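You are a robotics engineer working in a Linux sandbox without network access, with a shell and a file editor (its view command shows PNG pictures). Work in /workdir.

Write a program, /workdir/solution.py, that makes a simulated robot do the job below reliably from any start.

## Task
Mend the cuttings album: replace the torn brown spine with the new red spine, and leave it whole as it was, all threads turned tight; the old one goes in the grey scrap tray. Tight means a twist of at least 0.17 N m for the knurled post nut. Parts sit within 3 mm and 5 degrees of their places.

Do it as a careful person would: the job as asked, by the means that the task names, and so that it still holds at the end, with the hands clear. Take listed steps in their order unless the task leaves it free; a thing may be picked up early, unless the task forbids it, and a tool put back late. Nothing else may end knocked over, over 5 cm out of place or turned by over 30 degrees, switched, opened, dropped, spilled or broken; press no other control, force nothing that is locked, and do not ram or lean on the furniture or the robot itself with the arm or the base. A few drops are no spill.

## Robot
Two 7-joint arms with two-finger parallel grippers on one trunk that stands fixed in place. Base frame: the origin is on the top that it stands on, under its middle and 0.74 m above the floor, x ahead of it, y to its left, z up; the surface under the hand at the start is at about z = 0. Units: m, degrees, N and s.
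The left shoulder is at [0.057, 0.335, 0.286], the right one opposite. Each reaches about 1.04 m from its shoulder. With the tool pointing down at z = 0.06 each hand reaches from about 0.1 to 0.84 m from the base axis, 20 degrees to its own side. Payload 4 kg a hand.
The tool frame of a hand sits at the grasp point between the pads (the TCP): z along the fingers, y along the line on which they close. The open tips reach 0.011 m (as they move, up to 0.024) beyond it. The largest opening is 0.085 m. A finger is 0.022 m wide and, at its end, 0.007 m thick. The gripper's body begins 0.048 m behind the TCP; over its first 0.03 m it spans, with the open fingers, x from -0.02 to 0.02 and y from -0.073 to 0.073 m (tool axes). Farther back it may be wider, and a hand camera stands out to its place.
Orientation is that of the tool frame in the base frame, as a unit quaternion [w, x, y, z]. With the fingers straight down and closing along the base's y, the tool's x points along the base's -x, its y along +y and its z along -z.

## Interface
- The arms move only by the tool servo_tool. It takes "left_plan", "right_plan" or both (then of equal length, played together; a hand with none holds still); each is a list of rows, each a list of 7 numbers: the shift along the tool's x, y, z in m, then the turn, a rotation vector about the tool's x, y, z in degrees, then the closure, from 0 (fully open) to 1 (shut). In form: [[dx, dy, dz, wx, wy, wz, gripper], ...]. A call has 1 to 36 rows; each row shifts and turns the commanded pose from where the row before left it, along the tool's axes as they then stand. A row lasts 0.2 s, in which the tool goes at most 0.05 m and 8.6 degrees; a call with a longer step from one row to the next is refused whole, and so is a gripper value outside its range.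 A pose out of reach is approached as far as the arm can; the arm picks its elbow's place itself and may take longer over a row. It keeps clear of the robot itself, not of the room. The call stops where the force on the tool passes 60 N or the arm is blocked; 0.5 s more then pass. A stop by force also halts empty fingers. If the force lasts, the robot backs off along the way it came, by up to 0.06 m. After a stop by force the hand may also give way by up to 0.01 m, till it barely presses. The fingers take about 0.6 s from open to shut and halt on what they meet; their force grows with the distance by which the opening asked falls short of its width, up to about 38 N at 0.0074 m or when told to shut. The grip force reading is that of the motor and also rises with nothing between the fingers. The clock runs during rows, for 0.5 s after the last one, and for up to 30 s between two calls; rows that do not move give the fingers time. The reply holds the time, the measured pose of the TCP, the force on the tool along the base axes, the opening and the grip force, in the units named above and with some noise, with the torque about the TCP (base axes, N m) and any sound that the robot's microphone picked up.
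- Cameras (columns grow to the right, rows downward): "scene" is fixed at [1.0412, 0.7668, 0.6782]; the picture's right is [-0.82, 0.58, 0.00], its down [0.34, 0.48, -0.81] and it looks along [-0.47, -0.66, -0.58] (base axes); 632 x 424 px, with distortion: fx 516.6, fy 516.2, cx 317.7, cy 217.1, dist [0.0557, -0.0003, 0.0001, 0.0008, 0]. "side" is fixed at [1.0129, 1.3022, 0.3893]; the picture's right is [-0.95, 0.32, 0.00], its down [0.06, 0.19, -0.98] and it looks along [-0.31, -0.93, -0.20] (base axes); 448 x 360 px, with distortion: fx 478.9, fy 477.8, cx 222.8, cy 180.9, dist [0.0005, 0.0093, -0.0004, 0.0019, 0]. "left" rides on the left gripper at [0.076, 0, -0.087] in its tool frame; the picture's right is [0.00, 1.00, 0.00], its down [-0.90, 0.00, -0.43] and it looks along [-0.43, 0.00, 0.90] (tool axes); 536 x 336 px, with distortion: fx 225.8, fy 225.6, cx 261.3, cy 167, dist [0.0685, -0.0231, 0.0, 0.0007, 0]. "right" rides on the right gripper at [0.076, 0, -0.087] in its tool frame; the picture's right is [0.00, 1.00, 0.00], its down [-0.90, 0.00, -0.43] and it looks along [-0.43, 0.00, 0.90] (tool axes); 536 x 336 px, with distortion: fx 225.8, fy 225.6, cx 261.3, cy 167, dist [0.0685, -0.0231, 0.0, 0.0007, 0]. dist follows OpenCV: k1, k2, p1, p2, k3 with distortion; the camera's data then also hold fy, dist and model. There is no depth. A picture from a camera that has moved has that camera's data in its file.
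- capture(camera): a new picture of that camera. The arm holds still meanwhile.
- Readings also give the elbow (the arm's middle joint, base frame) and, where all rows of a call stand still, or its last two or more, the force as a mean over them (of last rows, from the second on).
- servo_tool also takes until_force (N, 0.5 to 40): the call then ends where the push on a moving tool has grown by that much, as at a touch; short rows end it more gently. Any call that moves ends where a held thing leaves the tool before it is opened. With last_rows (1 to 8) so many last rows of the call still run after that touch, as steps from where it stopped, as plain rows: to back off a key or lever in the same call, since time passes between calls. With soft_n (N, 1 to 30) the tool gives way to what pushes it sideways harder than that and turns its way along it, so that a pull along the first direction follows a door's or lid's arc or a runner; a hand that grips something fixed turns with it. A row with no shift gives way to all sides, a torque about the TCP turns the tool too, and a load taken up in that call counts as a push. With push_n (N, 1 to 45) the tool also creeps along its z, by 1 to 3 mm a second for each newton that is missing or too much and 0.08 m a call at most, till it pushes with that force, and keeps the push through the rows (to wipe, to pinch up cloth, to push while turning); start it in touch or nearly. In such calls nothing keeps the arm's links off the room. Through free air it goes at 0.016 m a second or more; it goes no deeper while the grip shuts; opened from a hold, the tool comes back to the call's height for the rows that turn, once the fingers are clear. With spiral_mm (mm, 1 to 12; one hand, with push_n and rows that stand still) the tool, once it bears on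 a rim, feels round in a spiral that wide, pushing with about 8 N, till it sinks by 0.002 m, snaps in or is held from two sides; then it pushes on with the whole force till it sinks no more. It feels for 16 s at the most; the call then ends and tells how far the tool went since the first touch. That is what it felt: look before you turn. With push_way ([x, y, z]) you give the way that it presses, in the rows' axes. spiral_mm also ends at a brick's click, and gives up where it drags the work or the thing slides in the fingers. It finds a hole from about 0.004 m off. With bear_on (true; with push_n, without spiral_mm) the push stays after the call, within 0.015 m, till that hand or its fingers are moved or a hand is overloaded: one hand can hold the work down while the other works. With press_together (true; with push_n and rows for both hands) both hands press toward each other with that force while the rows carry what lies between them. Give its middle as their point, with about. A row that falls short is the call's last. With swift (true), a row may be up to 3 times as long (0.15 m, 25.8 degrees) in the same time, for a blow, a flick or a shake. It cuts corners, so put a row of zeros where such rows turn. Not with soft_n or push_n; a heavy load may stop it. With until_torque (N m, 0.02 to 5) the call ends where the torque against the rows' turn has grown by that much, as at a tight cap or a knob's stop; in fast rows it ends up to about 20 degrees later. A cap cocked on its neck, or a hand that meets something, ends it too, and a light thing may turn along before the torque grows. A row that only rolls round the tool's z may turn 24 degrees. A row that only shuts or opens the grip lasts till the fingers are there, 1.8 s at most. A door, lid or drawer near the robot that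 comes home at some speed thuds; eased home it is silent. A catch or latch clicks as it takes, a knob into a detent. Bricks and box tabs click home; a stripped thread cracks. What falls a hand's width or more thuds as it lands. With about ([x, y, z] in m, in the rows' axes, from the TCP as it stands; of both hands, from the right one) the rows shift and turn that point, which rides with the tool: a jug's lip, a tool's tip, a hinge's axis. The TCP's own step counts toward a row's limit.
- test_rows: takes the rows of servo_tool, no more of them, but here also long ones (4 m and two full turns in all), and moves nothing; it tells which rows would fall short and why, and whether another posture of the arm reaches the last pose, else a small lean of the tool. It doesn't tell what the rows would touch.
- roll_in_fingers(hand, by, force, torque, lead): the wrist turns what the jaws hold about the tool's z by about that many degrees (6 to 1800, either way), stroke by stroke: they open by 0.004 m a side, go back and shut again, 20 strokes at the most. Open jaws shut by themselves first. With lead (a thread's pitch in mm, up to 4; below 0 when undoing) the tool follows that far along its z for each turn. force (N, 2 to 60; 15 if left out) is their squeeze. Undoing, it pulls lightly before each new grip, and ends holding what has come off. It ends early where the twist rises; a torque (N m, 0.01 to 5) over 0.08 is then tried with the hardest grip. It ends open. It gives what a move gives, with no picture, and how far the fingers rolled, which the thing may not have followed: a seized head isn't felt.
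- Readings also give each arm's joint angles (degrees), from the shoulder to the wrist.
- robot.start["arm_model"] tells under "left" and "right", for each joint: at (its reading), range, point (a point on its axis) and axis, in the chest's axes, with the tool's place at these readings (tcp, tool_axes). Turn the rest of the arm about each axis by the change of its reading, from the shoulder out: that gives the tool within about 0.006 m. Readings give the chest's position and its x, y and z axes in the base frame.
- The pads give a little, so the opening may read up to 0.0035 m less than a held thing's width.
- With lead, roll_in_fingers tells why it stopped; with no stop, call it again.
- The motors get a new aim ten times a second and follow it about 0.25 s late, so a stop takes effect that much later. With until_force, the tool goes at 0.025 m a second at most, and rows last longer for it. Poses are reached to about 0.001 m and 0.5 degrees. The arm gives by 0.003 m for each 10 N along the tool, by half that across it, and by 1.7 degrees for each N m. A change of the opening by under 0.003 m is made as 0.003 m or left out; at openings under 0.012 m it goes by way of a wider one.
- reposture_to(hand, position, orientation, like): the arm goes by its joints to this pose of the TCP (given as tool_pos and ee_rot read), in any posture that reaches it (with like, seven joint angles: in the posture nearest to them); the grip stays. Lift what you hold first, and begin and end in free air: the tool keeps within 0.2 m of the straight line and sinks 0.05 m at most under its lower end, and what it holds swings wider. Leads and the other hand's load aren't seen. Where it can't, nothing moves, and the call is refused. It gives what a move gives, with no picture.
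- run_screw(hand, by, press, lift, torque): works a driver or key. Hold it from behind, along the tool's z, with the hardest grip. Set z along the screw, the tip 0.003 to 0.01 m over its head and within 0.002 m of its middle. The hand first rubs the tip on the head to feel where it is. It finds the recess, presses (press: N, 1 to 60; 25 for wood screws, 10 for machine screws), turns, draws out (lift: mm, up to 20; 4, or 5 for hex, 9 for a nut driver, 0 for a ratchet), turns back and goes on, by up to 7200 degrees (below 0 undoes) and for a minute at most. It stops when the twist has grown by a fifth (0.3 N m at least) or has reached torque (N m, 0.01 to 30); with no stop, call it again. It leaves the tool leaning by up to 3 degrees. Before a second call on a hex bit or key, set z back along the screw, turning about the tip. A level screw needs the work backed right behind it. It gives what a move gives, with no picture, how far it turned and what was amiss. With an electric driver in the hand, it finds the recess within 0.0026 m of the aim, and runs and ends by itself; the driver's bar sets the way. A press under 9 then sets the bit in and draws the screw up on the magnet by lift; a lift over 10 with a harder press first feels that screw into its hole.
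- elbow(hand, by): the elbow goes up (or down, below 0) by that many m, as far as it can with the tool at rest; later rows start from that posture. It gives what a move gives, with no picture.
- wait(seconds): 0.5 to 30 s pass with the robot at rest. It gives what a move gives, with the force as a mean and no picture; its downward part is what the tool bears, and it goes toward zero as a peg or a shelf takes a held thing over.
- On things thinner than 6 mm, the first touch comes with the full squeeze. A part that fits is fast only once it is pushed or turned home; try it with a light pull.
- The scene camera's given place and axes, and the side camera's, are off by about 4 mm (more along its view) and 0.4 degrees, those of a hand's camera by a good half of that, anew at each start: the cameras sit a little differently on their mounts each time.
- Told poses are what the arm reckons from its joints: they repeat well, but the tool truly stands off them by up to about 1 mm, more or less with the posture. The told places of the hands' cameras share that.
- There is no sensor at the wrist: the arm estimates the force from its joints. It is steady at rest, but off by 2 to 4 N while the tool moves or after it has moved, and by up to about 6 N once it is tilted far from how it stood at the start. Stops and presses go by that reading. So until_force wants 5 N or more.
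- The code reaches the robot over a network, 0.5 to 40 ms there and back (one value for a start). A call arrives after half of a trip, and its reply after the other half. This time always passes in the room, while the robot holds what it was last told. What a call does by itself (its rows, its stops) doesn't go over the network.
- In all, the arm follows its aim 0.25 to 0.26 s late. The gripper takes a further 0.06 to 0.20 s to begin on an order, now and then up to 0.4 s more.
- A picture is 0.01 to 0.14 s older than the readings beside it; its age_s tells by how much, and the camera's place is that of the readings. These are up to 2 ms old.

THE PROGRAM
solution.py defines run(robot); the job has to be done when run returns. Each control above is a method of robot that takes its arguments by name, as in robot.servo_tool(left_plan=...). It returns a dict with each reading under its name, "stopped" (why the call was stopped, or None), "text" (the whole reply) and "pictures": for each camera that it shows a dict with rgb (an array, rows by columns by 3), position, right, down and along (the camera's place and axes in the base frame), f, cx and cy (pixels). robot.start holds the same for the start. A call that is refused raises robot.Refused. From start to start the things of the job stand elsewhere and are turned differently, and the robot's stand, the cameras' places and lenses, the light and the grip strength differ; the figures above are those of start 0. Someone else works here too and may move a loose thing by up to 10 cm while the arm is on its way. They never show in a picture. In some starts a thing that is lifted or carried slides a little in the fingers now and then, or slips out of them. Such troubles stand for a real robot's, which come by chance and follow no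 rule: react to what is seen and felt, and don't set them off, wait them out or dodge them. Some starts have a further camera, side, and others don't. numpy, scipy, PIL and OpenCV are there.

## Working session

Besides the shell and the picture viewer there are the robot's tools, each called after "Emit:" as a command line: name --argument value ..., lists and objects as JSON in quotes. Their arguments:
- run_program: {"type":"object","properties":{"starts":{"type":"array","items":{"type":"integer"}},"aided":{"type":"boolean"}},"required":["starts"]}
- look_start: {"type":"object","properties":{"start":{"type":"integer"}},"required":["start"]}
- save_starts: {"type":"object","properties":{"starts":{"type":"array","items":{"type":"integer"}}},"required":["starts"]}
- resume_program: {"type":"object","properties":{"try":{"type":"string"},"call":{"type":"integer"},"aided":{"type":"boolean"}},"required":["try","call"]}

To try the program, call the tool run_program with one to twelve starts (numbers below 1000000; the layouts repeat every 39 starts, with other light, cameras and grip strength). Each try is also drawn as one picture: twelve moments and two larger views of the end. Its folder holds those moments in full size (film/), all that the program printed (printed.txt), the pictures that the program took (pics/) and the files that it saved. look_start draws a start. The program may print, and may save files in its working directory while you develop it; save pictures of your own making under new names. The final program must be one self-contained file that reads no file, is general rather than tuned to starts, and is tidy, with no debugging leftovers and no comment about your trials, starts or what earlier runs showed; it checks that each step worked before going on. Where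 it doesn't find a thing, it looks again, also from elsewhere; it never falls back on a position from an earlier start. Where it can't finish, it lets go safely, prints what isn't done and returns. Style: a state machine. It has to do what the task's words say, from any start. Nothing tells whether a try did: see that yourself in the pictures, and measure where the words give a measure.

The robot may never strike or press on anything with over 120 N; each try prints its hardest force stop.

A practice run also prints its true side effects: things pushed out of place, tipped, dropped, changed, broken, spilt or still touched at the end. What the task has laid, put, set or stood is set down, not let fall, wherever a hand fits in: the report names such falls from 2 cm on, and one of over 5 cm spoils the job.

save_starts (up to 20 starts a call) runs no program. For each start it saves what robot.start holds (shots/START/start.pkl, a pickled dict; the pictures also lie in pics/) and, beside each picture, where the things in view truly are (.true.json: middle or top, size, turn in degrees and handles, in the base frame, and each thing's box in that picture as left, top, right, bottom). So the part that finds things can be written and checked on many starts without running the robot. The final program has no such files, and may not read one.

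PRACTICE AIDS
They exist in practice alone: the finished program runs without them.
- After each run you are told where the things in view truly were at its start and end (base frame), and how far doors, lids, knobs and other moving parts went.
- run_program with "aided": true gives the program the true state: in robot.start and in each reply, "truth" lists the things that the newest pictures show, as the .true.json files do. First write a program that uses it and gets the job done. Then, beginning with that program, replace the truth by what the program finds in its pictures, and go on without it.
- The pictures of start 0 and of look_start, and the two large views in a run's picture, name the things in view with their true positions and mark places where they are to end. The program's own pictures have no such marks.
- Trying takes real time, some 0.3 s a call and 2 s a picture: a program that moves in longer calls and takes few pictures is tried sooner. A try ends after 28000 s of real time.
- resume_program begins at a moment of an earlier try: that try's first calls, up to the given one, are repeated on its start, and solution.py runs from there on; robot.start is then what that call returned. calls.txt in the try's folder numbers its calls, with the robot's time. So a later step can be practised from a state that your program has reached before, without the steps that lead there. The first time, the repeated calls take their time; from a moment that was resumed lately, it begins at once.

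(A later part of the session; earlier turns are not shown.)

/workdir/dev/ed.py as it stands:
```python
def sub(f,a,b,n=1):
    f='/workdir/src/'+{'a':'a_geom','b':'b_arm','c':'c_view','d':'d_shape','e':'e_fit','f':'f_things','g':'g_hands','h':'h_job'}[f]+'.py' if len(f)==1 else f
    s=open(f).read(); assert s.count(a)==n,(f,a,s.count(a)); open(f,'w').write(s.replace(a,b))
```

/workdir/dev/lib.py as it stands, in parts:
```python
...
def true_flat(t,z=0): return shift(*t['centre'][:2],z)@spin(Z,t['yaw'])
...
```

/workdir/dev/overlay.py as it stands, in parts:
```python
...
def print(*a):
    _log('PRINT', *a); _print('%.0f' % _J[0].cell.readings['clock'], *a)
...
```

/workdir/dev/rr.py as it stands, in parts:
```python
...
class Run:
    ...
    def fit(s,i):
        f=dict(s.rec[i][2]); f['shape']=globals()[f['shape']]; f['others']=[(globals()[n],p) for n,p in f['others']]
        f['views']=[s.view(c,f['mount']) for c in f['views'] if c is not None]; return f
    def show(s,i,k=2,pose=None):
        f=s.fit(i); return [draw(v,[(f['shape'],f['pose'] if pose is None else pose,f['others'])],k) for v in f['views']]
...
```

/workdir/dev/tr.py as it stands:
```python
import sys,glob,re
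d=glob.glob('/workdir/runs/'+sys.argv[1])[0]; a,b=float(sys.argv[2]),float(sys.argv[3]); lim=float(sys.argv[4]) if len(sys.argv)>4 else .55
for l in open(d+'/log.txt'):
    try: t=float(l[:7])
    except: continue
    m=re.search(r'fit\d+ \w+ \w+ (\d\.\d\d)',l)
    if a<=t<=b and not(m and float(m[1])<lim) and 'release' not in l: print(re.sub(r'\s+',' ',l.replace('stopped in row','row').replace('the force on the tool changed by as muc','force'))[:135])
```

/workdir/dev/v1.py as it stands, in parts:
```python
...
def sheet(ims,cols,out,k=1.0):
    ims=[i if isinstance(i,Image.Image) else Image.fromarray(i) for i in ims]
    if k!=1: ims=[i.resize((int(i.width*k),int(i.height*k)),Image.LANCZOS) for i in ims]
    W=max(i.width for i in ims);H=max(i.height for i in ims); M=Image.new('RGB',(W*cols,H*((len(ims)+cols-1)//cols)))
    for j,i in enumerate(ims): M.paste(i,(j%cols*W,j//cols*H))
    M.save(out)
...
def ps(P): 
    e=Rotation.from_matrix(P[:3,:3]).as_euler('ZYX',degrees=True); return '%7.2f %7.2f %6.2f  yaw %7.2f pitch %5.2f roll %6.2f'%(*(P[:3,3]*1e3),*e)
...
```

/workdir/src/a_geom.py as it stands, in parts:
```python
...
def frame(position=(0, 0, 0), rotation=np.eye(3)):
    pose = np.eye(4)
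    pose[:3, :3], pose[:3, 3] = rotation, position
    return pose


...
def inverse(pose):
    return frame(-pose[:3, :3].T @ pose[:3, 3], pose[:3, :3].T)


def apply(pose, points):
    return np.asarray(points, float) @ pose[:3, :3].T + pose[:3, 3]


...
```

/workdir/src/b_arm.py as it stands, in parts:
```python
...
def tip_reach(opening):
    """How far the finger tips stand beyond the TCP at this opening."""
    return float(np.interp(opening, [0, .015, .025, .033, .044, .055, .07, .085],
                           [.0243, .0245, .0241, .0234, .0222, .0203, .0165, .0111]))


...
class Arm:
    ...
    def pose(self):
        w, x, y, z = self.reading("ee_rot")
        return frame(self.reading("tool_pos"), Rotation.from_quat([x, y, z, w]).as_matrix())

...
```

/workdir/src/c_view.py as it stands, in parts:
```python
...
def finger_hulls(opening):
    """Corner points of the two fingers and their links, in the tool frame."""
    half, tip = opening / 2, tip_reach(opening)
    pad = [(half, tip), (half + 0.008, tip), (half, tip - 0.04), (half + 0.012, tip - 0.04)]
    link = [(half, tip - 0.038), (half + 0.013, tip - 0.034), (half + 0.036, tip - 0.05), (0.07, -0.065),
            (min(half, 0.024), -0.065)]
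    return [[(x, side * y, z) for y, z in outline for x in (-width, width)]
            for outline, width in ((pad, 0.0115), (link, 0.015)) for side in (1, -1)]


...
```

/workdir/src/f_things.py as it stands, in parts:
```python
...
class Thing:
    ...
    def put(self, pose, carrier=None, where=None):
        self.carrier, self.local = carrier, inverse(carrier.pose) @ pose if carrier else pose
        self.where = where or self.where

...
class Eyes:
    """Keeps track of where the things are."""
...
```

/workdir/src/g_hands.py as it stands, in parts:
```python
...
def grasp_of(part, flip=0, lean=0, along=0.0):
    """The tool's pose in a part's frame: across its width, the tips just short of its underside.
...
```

View /workdir/runs/016_start40/film.png

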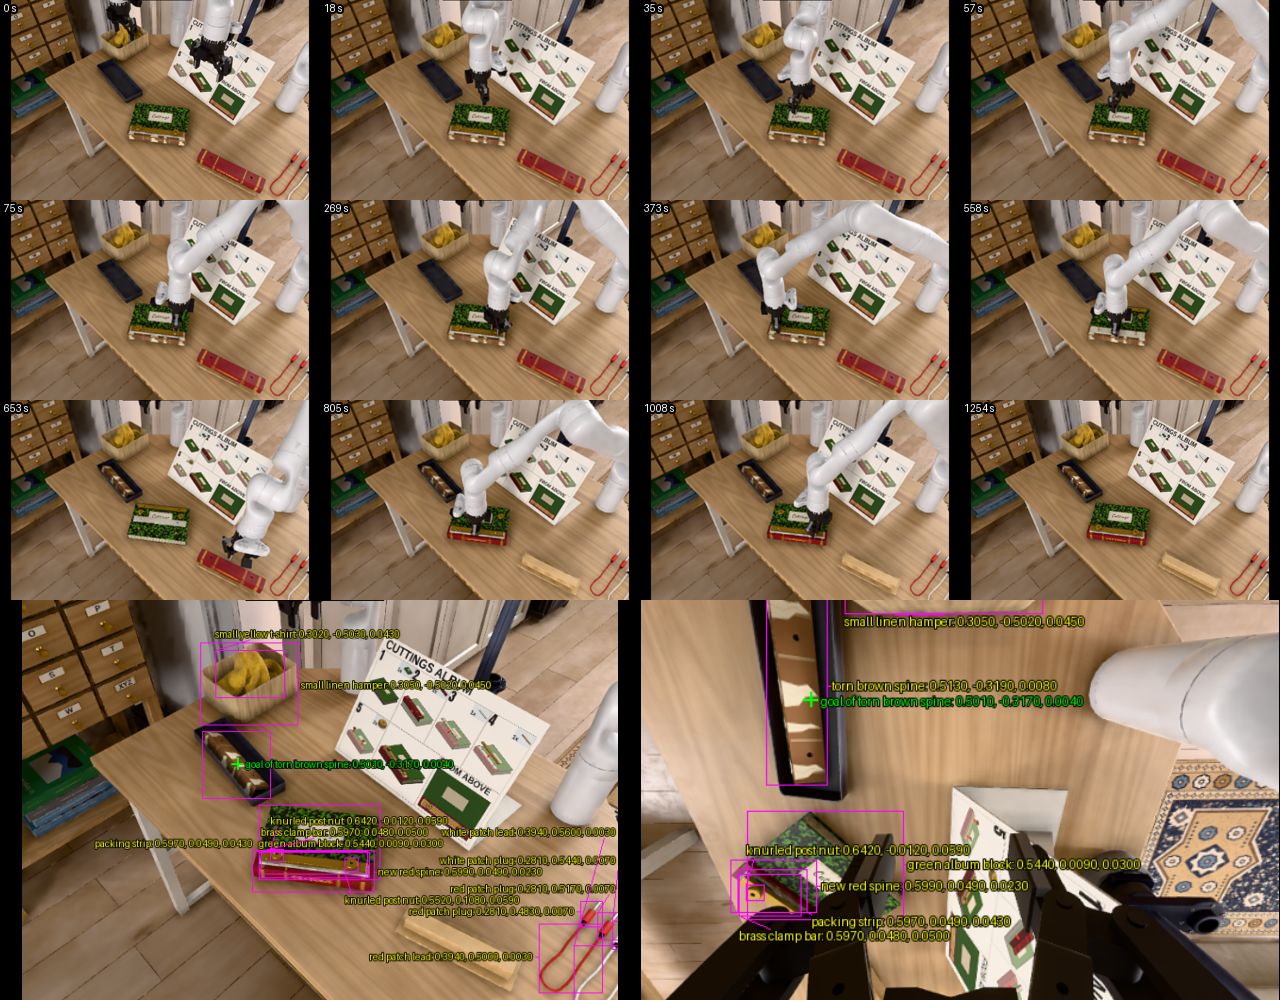

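```bash
cd /workdir; python3 dev/tr.py 016_start40 738 800; echo; python3 dev/tr.py 016_start49 655 720; echo;  python3 dev/tr.py 016_start52 505 560; echo; grep -n "plan \|lowered False" runs/016_start53/log.txt runs/016_start47/log.txt runs/016_start52/log.txt | cut -d: -f3 | cut -c1-90; grep -n -B8 -A3 "held .* False" runs/016_start42/log.txt | cut -c1-130
```

```text
 744.2 #357 around clamp bar -0.5 -0.1 0.3 y-0.1 p-0.0 r-0.4 
 750.0 #360 servo l row 1 (left hand): the held thing left the tool; the comman z97.6 w9.6 F [0.5, -2.6, -0.2] J3,7 -13 5 
 750.0 #360 PRINT Trouble while putting the clamp bar back: the clamp bar slipped out of the fingers. 
 750.0 #360 RECOVER 
 762.5 #372 fit213 album loose 0.99 d 0.1 -0.1 -0.1 y0.1 p0.0 r0.0 
 762.5 #372 identify album True loose 596.2 50.3 0.0 y127.2 p0.0 r0.0 
 773.8 #383 fit220 bar lost 1.00 d -0.1 -1.8 -0.3 y1.3 p-0.1 r5.9 
 773.8 #383 identify clamp bar True park 493.3 -27.8 39.7 y128.4 p-0.1 r5.9 
 773.8 #383 FIT_BAR 
 773.8 #383 plan clamp bar left (0, 0, 0) 
 775.8 #386 fit223 album loose 1.00 d -0.3 -0.1 0.1 y-0.1 p0.0 r0.0 
 775.8 #386 fit224 bar park 1.00 d -0.5 0.1 0.3 y0.1 p0.0 r-0.0 
 782.5 #392 around clamp bar 0.3 -0.3 0.5 y-0.0 p-0.3 r0.2 
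 788.3 #396 fit227 bar hand 1.00 d -0.1 0.4 0.5 y0.1 p0.7 r-1.8 
 788.3 #396 held clamp bar True -0.1 0.4 -17.3 y0.1 p0.7 r-1.8 w18.5 
 793.6 #403 fit230 bar hand 0.99 d 0.1 0.1 -0.7 y-0.1 p-0.3 r-2.3 
 793.6 #403 held clamp bar True -0.0 0.4 -18.0 y0.0 p0.4 r-4.1 w18.5 
 793.6 #403 fit231 album loose 1.00 d 0.2 0.5 -0.6 y0.2 p0.0 r0.0 
 798.9 #409 fit234 bar hand 0.99 d -0.2 0.1 0.1 y0.1 p-0.0 r-0.9 
 798.9 #409 held clamp bar True -0.2 0.5 -17.9 y0.1 p0.4 r-5.0 w18.5 
 798.9 #409 fit235 album loose 1.00 d -0.4 -0.2 -0.5 y-0.0 p0.0 r0.0 

 659.2 #270 fit149 red loose 0.98 d 1.2 0.9 0.0 y-0.2 p-0.8 r0.3 
 666.0 #276 around red spine 0.5 0.3 -0.6 y0.1 p0.4 r-0.0 
 668.7 #278 servo l row 7 (left hand): the held thing left the tool; the comman z66.0 w36.5 F [1.0, -0.2, -0.6] J3,7 -18 80 
 668.7 #278 PRINT Trouble while fitting the red spine: the red spine slipped out of the fingers. 
 668.7 #278 RECOVER 
 685.5 #293 fit154 album loose 0.98 d 1.4 -0.2 -0.0 y0.4 p0.0 r0.0 
 685.5 #293 identify album True loose 537.0 114.4 0.0 y77.2 p0.0 r0.0 
 698.8 #304 fit159 red lost 0.97 d 2.1 -2.5 -0.1 y0.8 p-1.9 r2.9 
 698.8 #304 identify red spine True loose 518.4 448.5 40.6 y99.5 p-2.0 r10.9 
 698.8 #304 FIT_SPINE 
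 698.8 #304 plan red spine left (0, 0, 0) 
 701.1 #307 fit162 red loose 0.98 d 0.2 -0.1 -0.2 y0.0 p-0.5 r0.1 
 707.8 #313 around red spine -0.1 0.1 -0.2 y-0.1 p0.1 r-0.1 
 714.4 #317 fit165 red hand 0.94 d 0.5 -0.1 -0.5 y0.1 p-0.4 r-1.4 
 714.4 #317 held red spine True 0.5 1.9 -15.5 y0.1 p-0.4 r-1.4 w43.7 

 507.7 #124 roll_ l -540.0 it has come off its thread and is still held z89.1 w23.9 F [-1.2, 0.6, -0.4] J3,7 19 -159 
 510.8 #128 fit52 album loose 1.00 d 0.3 1.2 -0.0 y-0.1 p0.0 r0.0 
 510.8 #128 fit53 nut hand 0.97 d 1.8 -0.3 1.9 y0.0 p-0.3 r-0.0 
 510.8 #128 held post nut True 1.8 -0.3 -18.2 y0.0 p-0.3 r-0.0 w23.9 
 515.6 #131 servo l row 6 (left hand): the held thing left the tool; the comman z101.2 w14.1 F [1.0, 0.5, -0.9] J3,7 4 -57 
 515.6 #131 PRINT Trouble while taking the post nuts off: the post nut slipped out of the fingers. 
 515.6 #131 RECOVER 
 525.0 #141 fit58 album loose 1.00 d -0.5 -0.5 -0.2 y-0.1 p0.0 r0.0 
 525.0 #141 identify album True loose 640.8 58.5 0.0 y125.3 p0.0 r0.0 
 532.3 #149 fit68 nut lost 1.00 d -0.9 -0.0 -0.9 y0.1 p-4.7 r-1.2 
 532.3 #149 identify post nut True loose 654.4 -30.4 41.1 y-153.3 p-4.7 r-1.2 
 532.3 #149 UNDO_NUTS 
 532.3 #149 plan post nut right (330, 0, 0) 
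 549.8 #160 fit71 album loose 0.97 d -1.2 -0.1 0.9 y0.5 p0.0 r0.0 
 549.8 #160 fit72 nut loose 0.96 d 1.2 -3.3 0.2 y-0.0 p0.2 r-0.2 
 556.6 #166 servo r row 9 (right hand): force z63.7 w36.9 F [-0.1, -0.3, 0.6] J3,7 10 -25 
 559.7 #168 plan post nut right (15, 0, 0) 

  62.7 #52   plan post nut left (45, 0, 0)
 296.1 #99   plan post nut right (90, 0, 0)
 531.9 #153   plan clamp bar right (180, 0, 0)
 557.6 #181   plan packing strip right (180, 0, 0)
 593.5 #218   plan brown spine right (180, 0, 0)
 605.1 #229   plan brown spine right (180, 0, 0.02)
 645.2 #261   plan red spine left (0, 0, 0)
 667.1 #277   plan red spine left (0, 0, -0.02)
 675.0 #283   plan red spine left (180, 0, 0.02)
 694.9 #298   plan red spine left (0, 0, -0.04)
 734.3 #326   plan red spine left (0, 0, 0.04)
 774.5 #366   plan packing strip left (0, 0, 0)
 804.1 #394   plan clamp bar left (0, 0, 0)
 840.9 #435   plan post nut left (105, 0, 0)
1040.5 #484   plan post nut right (165, 0, 0)
  64.3 #54   plan post nut left (45, 0, 0)
 288.3 #99   plan post nut left (30, 0, 0)
 301.5 #111   plan post nut right (90, 0, 0)
 544.8 #163   plan clamp bar right (180, 0, 0)
 572.8 #192   plan packing strip right (180, 0, 0)
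 613.1 #233   plan brown spine right (180, 0, 0)
 636.2 #251   plan brown spine right (180, 0, 0.02)
 677.2 #283   plan red spine left (0, 0, 0)
 723.6 #323   plan packing strip left (0, 0, 0)
 752.5 #351   plan clamp bar left (0, 0, 0)
 797.6 #405   plan post nut left (105, 0, 0)
1003.4 #446   plan post nut left (90, 0, 0)
  64.5 #52   plan post nut left (0, 0, 0)
 301.6 #102   plan post nut left (0, 0, 0)
 532.3 #149   plan post nut right (330, 0, 0)
 559.7 #168   plan post nut right (15, 0, 0)
 588.5 #196   plan clamp bar right (0, 0, 0)
 613.3 #223   plan packing strip left (0, 0, 0)
 671.6 #270   plan brown spine right (0, 0, 0)
 727.5 #314   plan red spine left (0, 0, 0)
 778.8 #374   lowered False -0.3 -1.8 26.6 y0.3 p0.3 r0.0
 804.0 #406   plan packing strip left (0, 0, 0)
 832.2 #434   plan clamp bar left (0, 0, 0)
 864.3 #468   plan post nut left (60, 0, 0)
1057.2 #508   plan post nut left (45, 0, 0)
149- 636.6 #243    fit177 brown hand 0.57 d -0.6 -0.5 0.3 y0.2 p-0.8 r-3.4
150- 636.6 #243    fit178 brown hand 0.58 d -0.3 -0.8 -1.7 y0.2 p-5.9 r1.6
151- 636.6 #243    fit179 brown hand 0.57 d -0.4 -0.6 -4.4 y0.2 p-3.6 r-1.9
152- 636.6 #243    fit180 brown hand 0.57 d -0.8 -0.6 -4.4 y0.2 p2.3 r-2.4
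153- 636.6 #243    fit181 brown hand 0.57 d -0.1 -0.6 -4.3 y0.2 p-7.6 r-1.6
154- 636.6 #243    fit182 brown hand 0.59 d -0.7 -0.6 2.4 y0.2 p-0.0 r-2.4
155- 636.6 #243    fit183 brown hand 0.30 d -2.3 -0.6 -0.5 y0.3 p0.5 r-1.3
156- 636.6 #243    fit184 brown hand 0.59 d -0.5 -0.7 2.0 y0.2 p6.5 r1.3
157: 636.6 #243   held brown spine False -0.6 1.1 -15.3 y-0.0 p0.3 r10.8 w43.6
158- 636.6 #243    fit185 tray loose 1.00 d -0.2 -0.7 0.0 y-0.3 p0.0 r0.0
159- 644.4 #247    servo r  stopped in row 17 (right hand): the force on the tool changed by as mu z53.2 w43.6 F [-2.9, -0.8, 1.5]
160- 644.4 #247   lowered True -0.1 -0.7 -0.1 y0.0 p0.5 r-0.3
```

```bash
cd /workdir; python3 dev/tr.py 016_start53 593 775 0.7; echo; python3 dev/tr.py 016_start47 288 320;  python3 dev/tr.py 016_start47 613 645; echo;  python3 dev/tr.py 016_start52 745 795
```

```text
 593.5 #218 fit107 tray unknown 1.00 d -0.7 3.7 -0.7 y-0.6 p0.0 r0.0 
 593.5 #218 identify scrap tray True loose 498.3 -415.9 0.0 y-84.6 p0.0 r0.0 
 593.5 #218 plan brown spine right (180, 0, 0) 
 596.9 #221 fit110 album loose 0.98 d -0.4 0.2 -0.2 y0.0 p0.0 r0.0 
 603.3 #228 fit113 album loose 0.81 d 0.1 -0.5 -0.1 y0.0 p0.0 r0.0 
 603.3 #228 fit115 album loose 0.97 d 1.4 -0.6 -0.0 y-0.0 p0.0 r0.0 
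 605.1 #229 plan brown spine right (180, 0, 0.02) 
 605.9 #231 fit118 album loose 0.97 d 3.9 0.4 -0.4 y0.1 p0.0 r0.0 
 611.3 #237 fit121 album loose 0.99 d -0.4 -0.1 -0.0 y-0.1 p0.0 r0.0 
 611.3 #237 around brown spine 0.4 0.1 0.9 y-0.1 p-0.2 r0.0 
 618.2 #241 fit124 album loose 0.99 d 0.2 -0.2 -0.0 y-0.0 p0.0 r0.0 
 618.2 #241 fit125 brown hand 0.88 d -0.2 -0.0 -1.2 y0.2 p0.6 r2.5 
 618.2 #241 fit126 brown hand 0.88 d -0.2 0.0 3.8 y0.2 p0.6 r2.4 
 618.2 #241 fit127 brown hand 0.88 d -0.2 -0.0 -6.2 y0.2 p0.5 r2.7 
 618.2 #241 fit128 brown hand 0.88 d -0.1 -0.0 -1.2 y0.2 p-2.4 r2.4 
 618.2 #241 fit129 brown hand 0.88 d -0.3 -0.0 -1.2 y0.2 p3.5 r2.6 
 618.2 #241 fit130 brown hand 0.88 d -0.1 -0.0 -1.2 y0.2 p-6.4 r2.5 
 618.2 #241 fit131 brown hand 0.88 d -0.3 -0.0 -1.1 y0.2 p7.5 r2.6 
 618.2 #241 fit132 brown hand 0.76 d -0.7 -0.9 2.7 y0.9 p-10.4 r1.5 
 618.2 #241 held brown spine True 20.2 -2.0 -17.3 y-179.8 p0.6 r2.4 w43.6 
 622.0 #245 fit136 brown hand 0.88 d -0.2 -0.1 0.1 y-0.1 p-0.1 r2.3 
 622.0 #245 fit137 brown hand 0.88 d -0.2 -0.1 5.0 y-0.1 p-0.1 r2.0 
 622.0 #245 fit138 brown hand 0.88 d -0.2 -0.1 -4.9 y-0.1 p-0.2 r2.6 
 622.0 #245 fit139 brown hand 0.88 d -0.2 -0.1 0.0 y-0.1 p-3.1 r2.2 
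 622.0 #245 fit140 brown hand 0.88 d -0.2 -0.1 0.1 y-0.1 p2.9 r2.4 
 622.0 #245 fit141 brown hand 0.88 d -0.2 -0.1 0.0 y-0.1 p-7.1 r2.1 
 622.0 #245 fit142 brown hand 0.88 d -0.2 -0.1 0.1 y-0.1 p6.8 r2.4 
 622.0 #245 fit143 brown hand 0.78 d -1.1 -0.7 3.8 y0.6 p-10.8 r0.2 
 622.0 #245 held brown spine True 20.4 -1.9 -17.3 y-179.9 p0.4 r4.5 w43.6 
 622.0 #245 fit145 tray loose 0.99 d 8.2 0.5 0.0 y-0.1 p0.0 r0.0 
 628.6 #248 lowered True 0.2 0.1 -2.7 y-0.1 p0.0 r-0.3 
 630.8 #251 fit148 brown tray 0.87 d 0.5 -3.8 -3.8 y-0.3 p0.3 r0.1 
 630.8 #251 fit149 brown tray 0.87 d -4.5 -3.8 -3.8 y-0.3 p0.3 r0.1 
 630.8 #251 fit150 brown tray 0.87 d 5.4 -3.9 -3.6 y-0.4 p0.2 r0.1 
 630.8 #251 fit152 brown tray 0.87 d 0.4 1.1 -3.6 y-0.4 p0.2 r0.1 
 630.8 #251 FIT_SPINE 
 645.2 #261 fit157 red unknown 0.71 d 0.3 -5.8 -17.9 y-0.7 p0.1 r30.9 
 645.2 #261 fit159 red unknown 0.85 d -0.2 0.1 -22.2 y-0.8 p-0.4 r-47.7 
 645.2 #261 fit160 red unknown 0.85 d -0.2 -5.4 -2.4 y-0.9 p0.2 r-6.7 
 645.2 #261 identify red spine True loose 576.5 262.3 19.0 y-96.9 p-0.3 r-39.7 
 645.2 #261 plan red spine left (0, 0, 0) 
 657.5 #269 fit167 red loose 0.80 d 0.6 0.4 -0.7 y0.3 p0.0 r0.3 
 657.5 #269 fit168 red loose 0.80 d -4.4 0.5 -0.7 y0.3 p0.0 r0.3 
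 657.5 #269 fit169 red loose 0.80 d 5.6 0.4 -0.6 y0.3 p0.0 r0.3 
 657.5 #269 fit170 red loose 0.80 d 0.6 -4.6 -0.6 y0.4 p0.1 r0.3 
 657.5 #269 fit171 red loose 0.80 d 0.6 5.4 -0.6 y0.3 p0.1 r0.4 
 664.0 #275 servo l row 9 (left hand): forceh z35.1 w59.6 F [1.4, -0.1, 1.2] J3,7 12 -84 
 665.6 #276 servo l row 4 (left hand): forceh z34.6 w59.6 F [0.3, -0.5, 0.6] J3,7 12 -84 
 667.1 #277 plan red spine left (0, 0, -0.02) 
 667.9 #279 fit174 red loose 0.83 d -0.0 -0.4 0.3 y0.1 p0.1 r-0.6 
 667.9 #279 fit175 red loose 0.83 d -5.0 -0.4 0.3 y0.0 p0.1 r-0.6 
 667.9 #279 fit176 red loose 0.83 d 5.0 -0.4 0.3 y0.1 p0.1 r-0.6 
 667.9 #279 fit177 red loose 0.83 d -0.0 -5.4 0.3 y0.0 p0.1 r-0.6 
 667.9 #279 fit178 red loose 0.83 d -0.0 4.6 0.3 y0.1 p0.1 r-0.6 
 671.7 #281 servo l row 10 (left hand): force z34.5 w59.6 F [0.9, 0.4, 0.2] J3,7 12 -82 
 673.5 #282 servo l row 4 (left hand): forceh z34.1 w59.2 F [0.7, -0.1, 0.4] J3,7 13 -83 
 675.0 #283 plan red spine left (180, 0, 0.02) 
 686.0 #291 fit181 red loose 0.82 d -1.2 0.1 -0.1 y-0.3 p-0.2 r-0.2 
 686.0 #291 fit182 red loose 0.82 d -6.2 0.1 -0.1 y-0.3 p-0.2 r-0.2 
 686.0 #291 fit183 red loose 0.82 d 3.8 0.1 -0.1 y-0.3 p-0.2 r-0.2 
 686.0 #291 fit185 red loose 0.82 d -1.2 5.1 -0.1 y-0.3 p-0.2 r-0.2 
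 691.8 #296 servo l row 9 (left hand): forceh z34.5 w59.6 F [-0.1, -0.5, 0.6] J3,7 -13 82 
 693.4 #297 servo l row 4 (left hand): forceh z34.0 w59.6 F [0.6, -0.6, 0.8] J3,7 -12 82 
 694.9 #298 plan red spine left (0, 0, -0.04) 
 705.2 #305 fit188 red loose 0.81 d 0.5 -0.3 0.5 y0.3 p0.3 r0.1 
 705.2 #305 fit189 red loose 0.81 d -4.5 -0.3 0.5 y0.2 p0.3 r0.1 
 705.2 #305 fit190 red loose 0.81 d 5.5 -0.3 0.5 y0.2 p0.3 r0.1 
 705.2 #305 fit191 red loose 0.81 d 0.5 -5.3 0.5 y0.2 p0.3 r0.1 
 705.2 #305 fit192 red loose 0.81 d 0.8 4.9 0.2 y0.1 p0.2 r0.1 
 711.0 #310 around red spine 0.4 -0.6 1.0 y-0.2 p0.2 r0.3 
 719.4 #314 fit195 red hand 0.79 d 0.3 -0.8 -2.6 y1.1 p0.8 r2.8 
 719.4 #314 fit197 red hand 0.79 d 0.3 -0.8 2.4 y1.1 p0.8 r2.9 
 719.4 #314 fit198 red hand 0.79 d 0.3 -0.8 -7.6 y1.1 p0.8 r2.9 
 719.4 #314 fit199 red hand 0.79 d 0.4 -0.8 -2.6 y1.1 p-2.2 r2.8 
 719.4 #314 fit200 red hand 0.79 d 0.2 -0.7 -2.7 y1.1 p3.8 r2.9 
 719.4 #314 fit201 red hand 0.71 d 0.8 -0.8 -3.5 y0.7 p-6.8 r6.3 
 719.4 #314 fit202 red hand 0.77 d -0.0 -0.7 -2.6 y1.1 p7.8 r2.9 
 719.4 #314 held red spine True 40.3 4.7 -10.7 y0.8 p1.1 r-17.2 w47.5 
 728.0 #321 fit207 red hand 0.75 d -0.0 -0.4 0.1 y0.2 p0.4 r1.9 
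 728.0 #321 fit209 red hand 0.75 d -0.0 -0.3 5.0 y0.2 p0.4 r1.9 
 728.0 #321 fit210 red hand 0.75 d -0.0 -0.4 -4.9 y0.2 p0.4 r1.9 
 728.0 #321 fit211 red hand 0.75 d -0.0 -0.4 0.1 y0.2 p-2.6 r2.0 
 728.0 #321 fit212 red hand 0.75 d -0.0 -0.4 0.1 y0.2 p3.4 r2.0 
 728.0 #321 fit213 red hand 0.75 d -0.0 -0.4 0.1 y0.3 p-6.6 r2.0 
 728.0 #321 fit214 red hand 0.75 d -0.0 -0.4 0.0 y0.2 p7.4 r2.0 
 728.0 #321 held red spine True 40.3 4.4 -10.6 y0.9 p1.6 r-15.2 w47.5 
 728.0 #321 fit217 album loose 0.87 d 2.6 0.8 0.2 y-0.3 p0.0 r0.0 
 728.0 #321 fit218 album loose 0.86 d -2.4 0.7 0.3 y-0.3 p0.0 r0.0 
 728.0 #321 fit219 album loose 0.96 d 4.6 0.8 0.3 y-0.3 p0.0 r0.0 
 732.0 #324 servo l row 6 (left hand): forceh z76.1 w47.5 F [-1.2, 1.2, -0.7] J3,7 18 -103 
 732.0 #324 lowered True -0.5 -0.0 0.5 y0.1 p0.6 r0.1 
 734.3 #326 plan red spine left (0, 0, 0.04) 
 736.4 #329 fit222 album loose 0.99 d 0.2 0.5 -0.2 y0.1 p0.0 r0.0 
 736.4 #329 fit223 red park 1.00 d -0.1 0.4 -0.8 y-0.6 p0.0 r0.0 
 743.4 #335 around red spine 0.3 0.8 -0.8 y-0.0 p0.2 r-0.1 
 747.3 #339 fit226 red hand 0.99 d -0.8 -0.8 1.1 y0.4 p0.1 r0.4 
 747.3 #339 held red spine True -40.8 1.2 -13.4 y0.4 p0.1 r0.4 w43.6 
 759.7 #351 fit229 red hand 1.00 d -0.1 0.8 -0.6 y-0.4 p-0.4 r0.1 
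 759.7 #351 held red spine True -40.9 2.1 -14.0 y0.0 p-0.3 r0.5 w43.6 
 759.7 #351 fit230 album loose 1.00 d 0.7 -0.4 0.3 y0.0 p0.0 r0.0 
 764.3 #358 fit233 red hand 1.00 d -0.1 -0.1 -0.1 y0.2 p-0.0 r-0.1 
 764.3 #358 held red spine True -40.9 1.9 -14.2 y0.3 p-0.4 r0.4 w43.6 
 764.3 #358 fit234 album loose 1.00 d 0.0 -0.1 -0.1 y0.1 p0.0 r0.0 
 771.4 #363 lowered True -0.2 0.5 1.3 y-0.0 p-0.0 r0.1 
 774.5 #366 fit237 album loose 1.00 d 0.0 0.1 0.1 y-0.0 p0.0 r0.0 
 774.5 #366 fit238 red seat 0.93 d 0.4 0.3 -0.8 y-0.1 p0.0 r0.0 
 774.5 #366 FIT_STRIP 
 774.5 #366 plan packing strip left (0, 0, 0) 

 288.3 #99 fit42 album loose 1.00 d 0.1 0.2 -0.5 y-0.0 p0.0 r0.0 
 288.3 #99 fit43 nut park 1.00 d -1.0 -1.0 -0.0 y0.0 p0.0 r0.0 
 288.3 #99 plan post nut left (30, 0, 0) 
 293.1 #103 fit46 album loose 0.86 d -2.6 -1.0 0.3 y0.0 p0.0 r0.0 
 293.1 #103 fit47 album loose 0.85 d -4.6 -1.0 0.2 y0.1 p0.0 r0.0 
 293.1 #103 fit48 album loose 0.89 d 2.4 -1.0 0.3 y0.1 p0.0 r0.0 
 293.1 #103 fit49 album loose 0.72 d -2.6 -6.0 0.2 y0.0 p0.0 r0.0 
 293.1 #103 fit50 album loose 0.86 d -2.6 3.9 0.4 y0.0 p0.0 r0.0 
 299.6 #110 fit53 album loose 0.73 d -1.6 0.3 -0.1 y-0.0 p0.0 r0.0 
 299.6 #110 fit54 album loose 0.75 d -2.0 0.2 -0.0 y0.1 p0.0 r0.0 
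 299.6 #110 fit55 album loose 0.71 d 3.5 0.3 -0.1 y0.0 p0.0 r0.0 
 299.6 #110 fit56 album loose 0.73 d -1.6 -4.6 -0.2 y-0.1 p0.0 r0.0 
 299.6 #110 fit57 album loose 0.73 d -1.6 5.2 -0.1 y-0.0 p0.0 r0.0 
 301.5 #111 plan post nut right (90, 0, 0) 
 317.7 #122 fit60 album loose 0.99 d -0.0 0.2 -0.1 y0.1 p0.0 r0.0 
 613.1 #233 fit127 tray unknown 0.99 d 3.1 -2.1 -0.3 y-1.0 p0.0 r0.0 
 613.1 #233 identify scrap tray True loose 550.2 -291.6 0.0 y74.0 p0.0 r0.0 
 613.1 #233 plan brown spine right (180, 0, 0) 
 627.5 #243 fit130 album loose 0.98 d -0.1 -0.0 -0.2 y-0.0 p0.0 r0.0 
 634.4 #250 fit133 album loose 0.85 d -0.2 -0.5 0.1 y0.0 p0.0 r0.0 
 634.4 #250 fit134 album loose 0.68 d 2.8 -0.3 -0.1 y0.0 p0.0 r0.0 
 634.4 #250 fit135 album loose 0.96 d 1.1 -0.4 -0.0 y0.0 p0.0 r0.0 
 636.2 #251 plan brown spine right (180, 0, 0.02) 
 637.0 #253 fit138 album loose 0.97 d 3.8 0.2 0.1 y0.0 p0.0 r0.0 
 642.7 #259 fit141 album loose 1.00 d 0.0 0.1 0.0 y0.0 p0.0 r0.0 
 642.7 #259 around brown spine -0.0 -0.0 0.8 y0.1 p0.2 r-0.0 

 751.7 #336 fit225 red hand 0.97 d -0.3 0.3 -2.8 y-0.7 p-0.2 r-0.0 
 751.7 #336 held red spine True -2.0 2.4 -18.5 y0.4 p-1.0 r-0.0 w43.7 
 751.7 #336 fit226 album loose 0.98 d -1.2 -0.3 -0.1 y-0.6 p0.0 r0.0 
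 756.4 #343 fit229 red hand 0.95 d 0.7 -0.1 -0.4 y-0.1 p0.4 r-0.1 
 756.4 #343 held red spine True -1.3 2.4 -18.9 y0.3 p-0.6 r-0.2 w43.7 
 756.4 #343 fit230 album loose 0.90 d 0.2 -0.2 0.0 y-0.0 p0.0 r0.0 
 760.9 #350 fit233 red hand 0.97 d -0.7 0.0 0.4 y0.0 p-0.5 r0.5 
 760.9 #350 held red spine True -1.9 2.4 -18.5 y0.3 p-1.1 r0.3 w43.7 
 760.9 #350 fit234 album loose 0.92 d 0.1 0.1 0.0 y0.1 p0.0 r0.0 
 764.6 #356 fit237 red hand 0.97 d -0.1 -0.0 -0.0 y0.1 p0.1 r0.1 
 764.6 #356 held red spine True -2.0 2.4 -18.5 y0.5 p-1.0 r0.4 w43.7 
 764.6 #356 fit238 album loose 0.93 d -0.0 -0.0 0.1 y-0.0 p0.0 r0.0 
 769.1 #363 fit241 red hand 0.97 d 0.1 -0.0 -0.1 y-0.1 p-0.0 r-0.7 
 769.1 #363 held red spine True -1.9 2.3 -18.6 y0.3 p-1.0 r-0.2 w43.7 
 769.1 #363 fit242 album loose 0.92 d -0.2 0.3 -0.1 y-0.0 p0.0 r0.0 
 772.3 #368 fit245 red hand 0.97 d 0.0 -0.1 -0.0 y-0.0 p0.0 r0.8 
 772.3 #368 held red spine True -1.9 2.3 -18.6 y0.3 p-1.0 r0.5 w43.7 
 772.3 #368 fit246 album loose 0.94 d 0.2 -0.7 -0.1 y0.0 p0.0 r0.0 
 777.2 #373 servo l row 6 (left hand): forceh z85.4 w43.7 F [-0.4, 0.2, -1.5] J3,7 -5 26 
 778.8 #374 servo l row 6 (left hand): forceh z85.3 w43.7 F [-0.7, 0.1, -1.0] J3,7 -5 26 
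 778.8 #374 lowered False -0.3 -1.8 26.6 y0.3 p0.3 r0.0 
 783.6 #381 fit249 red hand 0.97 d -0.1 0.1 0.2 y-0.1 p-1.2 r0.2 
 783.6 #381 held red spine True -2.0 2.3 -18.4 y0.2 p-2.2 r0.7 w43.7 
 783.6 #381 fit250 album loose 0.93 d -0.1 0.6 -0.1 y-0.0 p0.0 r0.0 
 787.4 #387 fit253 red hand 0.97 d -0.1 -0.0 0.0 y0.1 p0.1 r-0.0 
 787.4 #387 held red spine True -2.1 2.3 -18.4 y0.3 p-2.1 r0.7 w43.7 
 787.4 #387 fit254 album loose 0.94 d 0.0 -0.0 0.0 y-0.0 p0.0 r0.0 
 790.6 #392 fit257 red hand 0.97 d 0.2 -0.0 -0.1 y-0.1 p0.2 r-0.2 
 790.6 #392 held red spine True -1.8 2.3 -18.5 y0.2 p-1.9 r0.5 w43.7 
 790.6 #392 fit258 album loose 0.96 d 0.0 0.0 0.2 y0.0 p0.0 r0.0 
 794.3 #398 fit261 red hand 0.97 d -0.2 0.0 0.1 y0.1 p-0.2 r0.3 
 794.3 #398 held red spine True -2.0 2.3 -18.5 y0.3 p-2.1 r0.7 w43.7 
 794.3 #398 fit262 album loose 0.93 d 0.1 -0.2 -0.0 y-0.0 p0.0 r0.0 
```

```bash
cd /workdir; cat > tmp/t2.py <<'E'
exec(open('/workdir/dev/rr.py').read())
R=Run('016_start53'); ims=R.show(113)+R.show(115)
T={c:d for k,c,d in R.rec if k=='truth'}
print([t for t in T[269] if 'red spine' in t['name']])
sheet(ims,1,'/workdir/tmp/a.png')
sheet(R.show(160)[1:]+R.show(167),1,'/workdir/tmp/b.png')
E
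python3 tmp/t2.py
```

```text
[{'name': 'new red spine', 'centre': [0.565, 0.264, 0.007], 'size': [0.24, 0.044, 0.034], 'yaw': -97.0, 'tilt': 40, 'foot_top_z': [-0.02, 0.034]}]
```

View /workdir/tmp/a.png

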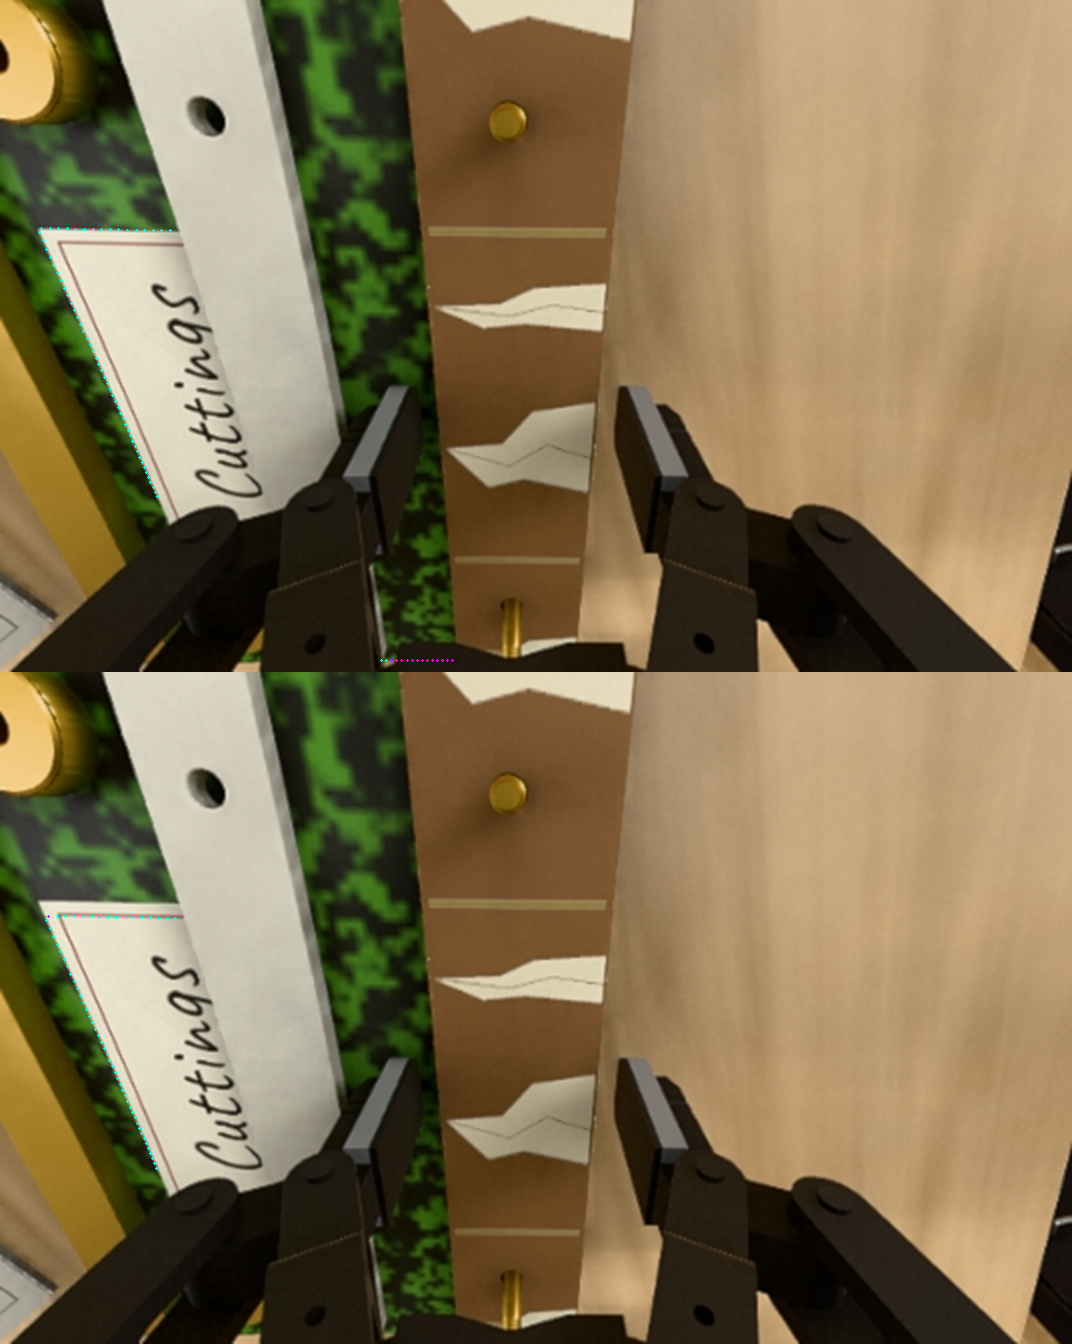

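View /workdir/tmp/b.png

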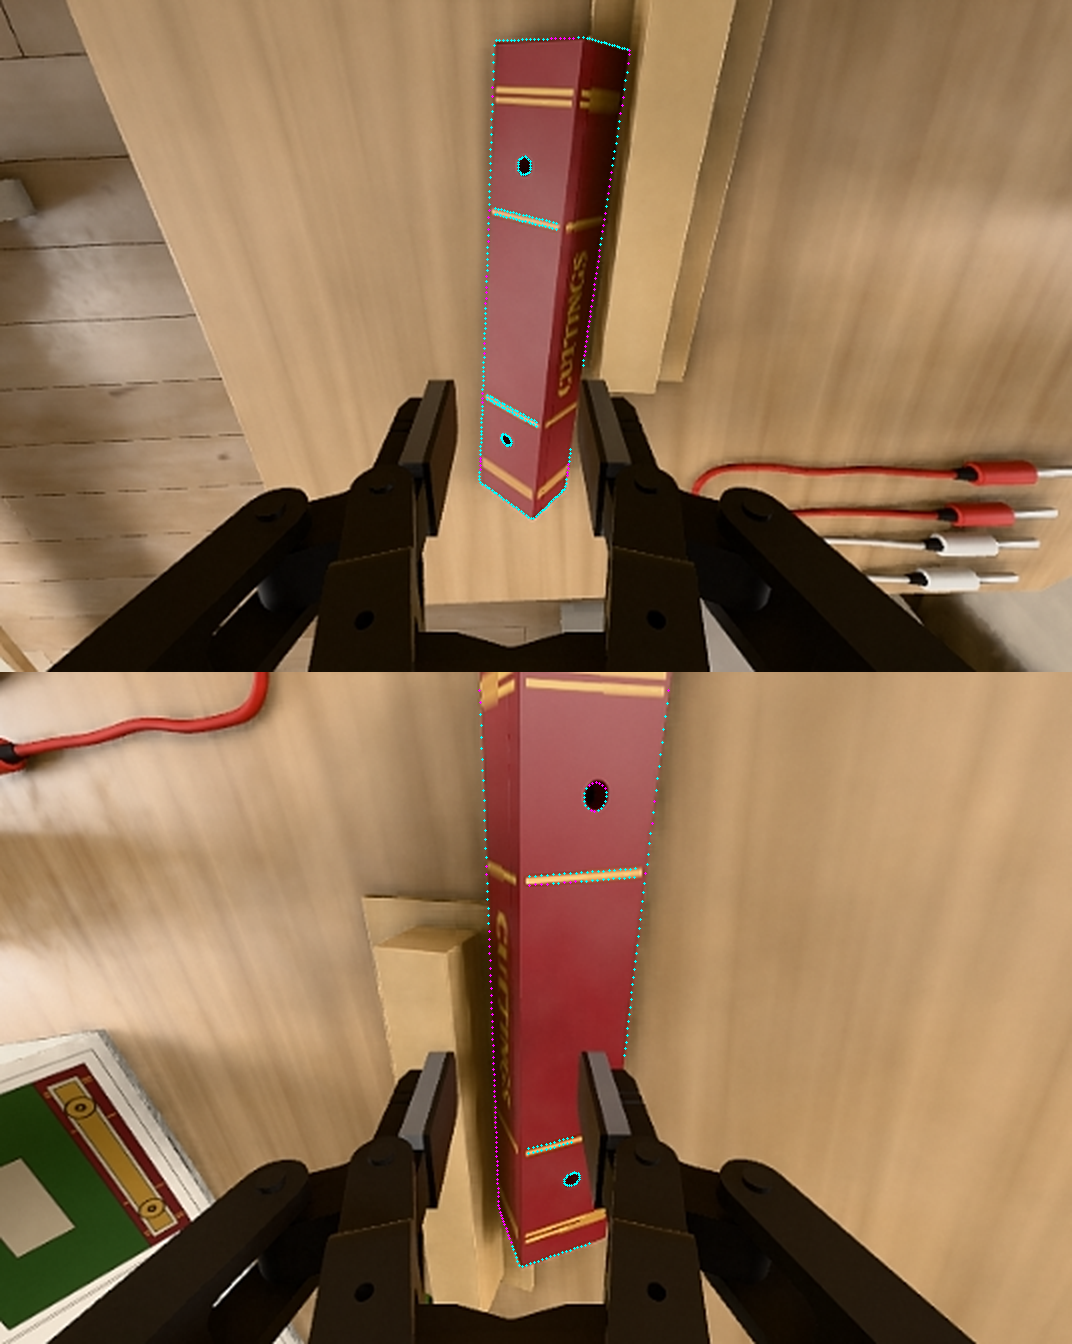

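```bash
cd /workdir; grep -E "^(27[4-6]|28[0-2]|29[5-7]|30[89]|31[0-2]) " runs/016_start53/moves.txt | sed 's/J \[.*\] F/F/' | cut -c1-150; python3 - <<'E'
exec(open('/workdir/dev/rr.py').read())
R=Run('016_start53'); T={c:d for k,c,d in R.rec if k=='truth'}
rest=[t for t in T[269] if 'rest' in t['name']][0]; print(rest); F=true_flat(rest)
E=Eyes(None)
for i,ch in ((167,(0,0,0)),(174,(0,0,-.02)),(181,(180,0,.02)),(188,(0,0,-.04))):
    E.new.put(R.rec[i][2]['pose']); tool=E.new.pose@grasp_of(E.new,*ch); w=.0596
    print(ps(tool))
    for s in(1,-1): print('   ',[ (apply(inverse(F)@tool,[x,s*(w/2+t),tip_reach(w)])*1e3).round(1) for x in(-.011,.011) for t in (0,.007)])
E
```

```text
274 661.8 servo l n1 | 573.1 262.5 45.0 y-97.0 p0.0 r-19.5 | e 0.4 -0.1 0.3 y0.4 p0.1 r0.2 | F [-0.8, -0.3, -0.2] w59.2 ["left joints allow a turn abo
275 664.0 servo l n9 | 573.6 262.8 35.1 y-96.5 p-0.2 r-19.2 | e 0.8 -2.4 -7.5 y0.0 p-0.2 r-0.2 | F [1.4, -0.1, 1.2] w59.6 ["left joints allow a turn a
276 665.6 servo l n4 | 573.9 262.5 34.6 y-96.7 p0.3 r-19.8 | e 0.5 -1.9 -7.2 y-0.0 p0.3 r0.4 | F [0.3, -0.5, 0.6] w59.6 ["left joints allow a turn abo
280 669.1 servo l n2 | 575.6 281.9 45.9 y-96.8 p0.1 r-19.9 | e -0.0 0.0 -0.1 y0.1 p0.0 r-0.0 | F [-0.1, -1.0, -0.5] w59.2 ["left joints allow a turn a
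281 671.7 servo l n10 | 575.9 282.1 34.5 y-96.8 p0.3 r-20.1 | e 0.2 -2.0 -6.4 y0.1 p0.2 r0.2 | F [0.9, 0.4, 0.2] w59.6 ["left joints allow a turn abou
282 673.5 servo l n4 | 576.7 282.3 34.1 y-96.2 p0.7 r-20.3 | e 0.5 -1.1 -6.3 y-0.6 p0.4 r0.3 | F [0.7, -0.1, 0.4] w59.2 ["left joints allow a turn abo
295 689.4 servo l n1 | 571.7 243.8 46.1 y83.2 p0.4 r19.9 | e -0.5 -0.4 -0.6 y0.0 p0.2 r0.2 | F [0.5, 0.2, -0.8] w59.2 ["left joints allow a turn about
296 691.8 servo l n10 | 571.7 243.2 34.5 y83.2 p0.3 r20.0 | e 0.1 1.7 -6.7 y0.0 p0.1 r0.1 | F [-0.1, -0.5, 0.6] w59.6 ["left joints allow a turn about
297 693.4 servo l n4 | 571.5 243.5 34.0 y83.2 p0.1 r20.7 | e -0.1 1.7 -6.1 y0.0 p-0.1 r-0.6 | F [0.6, -0.6, 0.8] w59.6 ["left joints allow a turn abou
308 707.8 servo l n1 | 578.1 302.5 46.1 y-96.4 p0.3 r-20.0 | e 0.1 0.0 0.3 y-0.4 p-0.1 r-0.0 | F [0.2, -0.7, -0.4] w59.2 ["left joints allow a turn ab
309 708.5 servo l n1 | 578.3 302.2 46.4 y-97.0 p0.3 r-20.0 | e -0.2 0.2 -0.1 y0.1 p0.1 r-0.0 | F [0.1, -0.6, 0.0] w59.2 ["left joints allow a turn abo
310 711.0 servo l n10 | 578.4 302.0 29.5 y-97.0 p0.3 r-19.8 | e -0.4 -0.1 -1.2 y0.2 p0.1 r-0.3 | F [-0.3, 0.4, 2.0] w59.6 ["left joints allow a turn a
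311 712.0 servo l n1 | 578.5 302.5 30.6 y-97.1 p-0.2 r-19.8 | e 0.5 -0.3 -1.0 y0.2 p-0.4 r0.1 | F [0.2, -0.5, 2.6] w47.5 ["left joints allow a turn ab
312 717.7 servo l n26 | 577.9 302.5 81.3 y-97.1 p-0.1 r-20.1 | e -0.1 -0.3 0.9 y-0.0 p0.1 r0.2 | F [0.7, 0.0, -1.7] w47.5 ["left joints allow a turn a
{'name': 'spine rest', 'centre': [0.509, 0.198, 0.018], 'size': [0.22, 0.07, 0.035], 'yaw': 85.0, 'tilt': 0, 'foot_top_z': [0.0, 0.035]}
 573.24  262.06  27.15  yaw   83.37 pitch  0.05 roll -160.65
    [array([ 57.8, -79.9,  -0.8]), array([ 57.6, -86.5,  -3.1]), array([ 79.8, -80.5,  -0.8]), array([ 79.6, -87.1,  -3.1])]
    [array([ 59.4, -23.7,  19. ]), array([ 59.6, -17.1,  21.3]), array([ 81.4, -24.3,  19. ]), array([ 81.6, -17.7,  21.3])]
 575.53  281.92  27.81  yaw   83.34 pitch -0.15 roll -160.07
    [array([ 77.9, -80.1,  -0.4]), array([ 77.7, -86.7,  -2.7]), array([ 99.8, -80.8,  -0.3]), array([ 99.7, -87.3,  -2.7])]
    [array([ 79.4, -24.1,  20. ]), array([ 79.6, -17.5,  22.3]), array([101.4, -24.8,  20. ]), array([101.6, -18.2,  22.4])]
 571.01  243.41  27.67  yaw  -96.79 pitch -0.17 roll 159.90
    [array([ 62.7, -23.6,  19.9]), array([ 62.9, -17. ,  22.3]), array([ 40.7, -22.9,  20. ]), array([ 40.9, -16.4,  22.4])]
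    [array([ 60.9, -79.6,  -0.6]), array([ 60.7, -86.1,  -3. ]), array([ 38.9, -78.9,  -0.5]), array([ 38.7, -85.4,  -2.9])]
 578.14  302.43  28.38  yaw   83.19 pitch -0.24 roll -159.98
    [array([ 98.5, -80.9,   0.2]), array([ 98.3, -87.4,  -2.2]), array([120.5, -81.6,   0.2]), array([120.3, -88.1,  -2.1])]
    [array([100.2, -24.9,  20.6]), array([100.4, -18.3,  23. ]), array([122.2, -25.6,  20.6]), array([122.4, -19. ,  23. ])]
```

```bash
cd /workdir; python3 - <<'E'
exec(open('/workdir/dev/ed.py').read())
sub('c','''    """Corner points of the two fingers and their links, in the tool frame."""''','''    """Corner points of the two fingers, their links and the palm, in the tool frame."""''')
sub('c','''    return [[(x, side * y, z) for y, z in outline for x in (-width, width)]
            for outline, width in ((pad, 0.0115), (link, 0.015)) for side in (1, -1)]''','''    palm = list(itertools.product((0, 0.03), (-0.05, -0.065)))
    return [[(x, side * y, z) for y, z in outline for x in (-width, width)]
            for outline, width in ((pad, 0.0115), (link, 0.015), (palm, 0.02)) for side in (1, -1)]''')
E
cat > tmp/t2.py <<'E'
exec(open('/workdir/dev/rr.py').read())
R=Run('016_start53'); R2=Run('016_start47')
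ims=[outline(R.fit(i)['views'][0]) for i in (113,167,229)]+[outline(R2.fit(46)['views'][0])]
sheet(ims,2,'/workdir/tmp/a.png')
sheet(R2.show(46)+R2.show(53),1,'/workdir/tmp/b.png')
E
python3 tmp/t2.py
```

```text
(no output)
```

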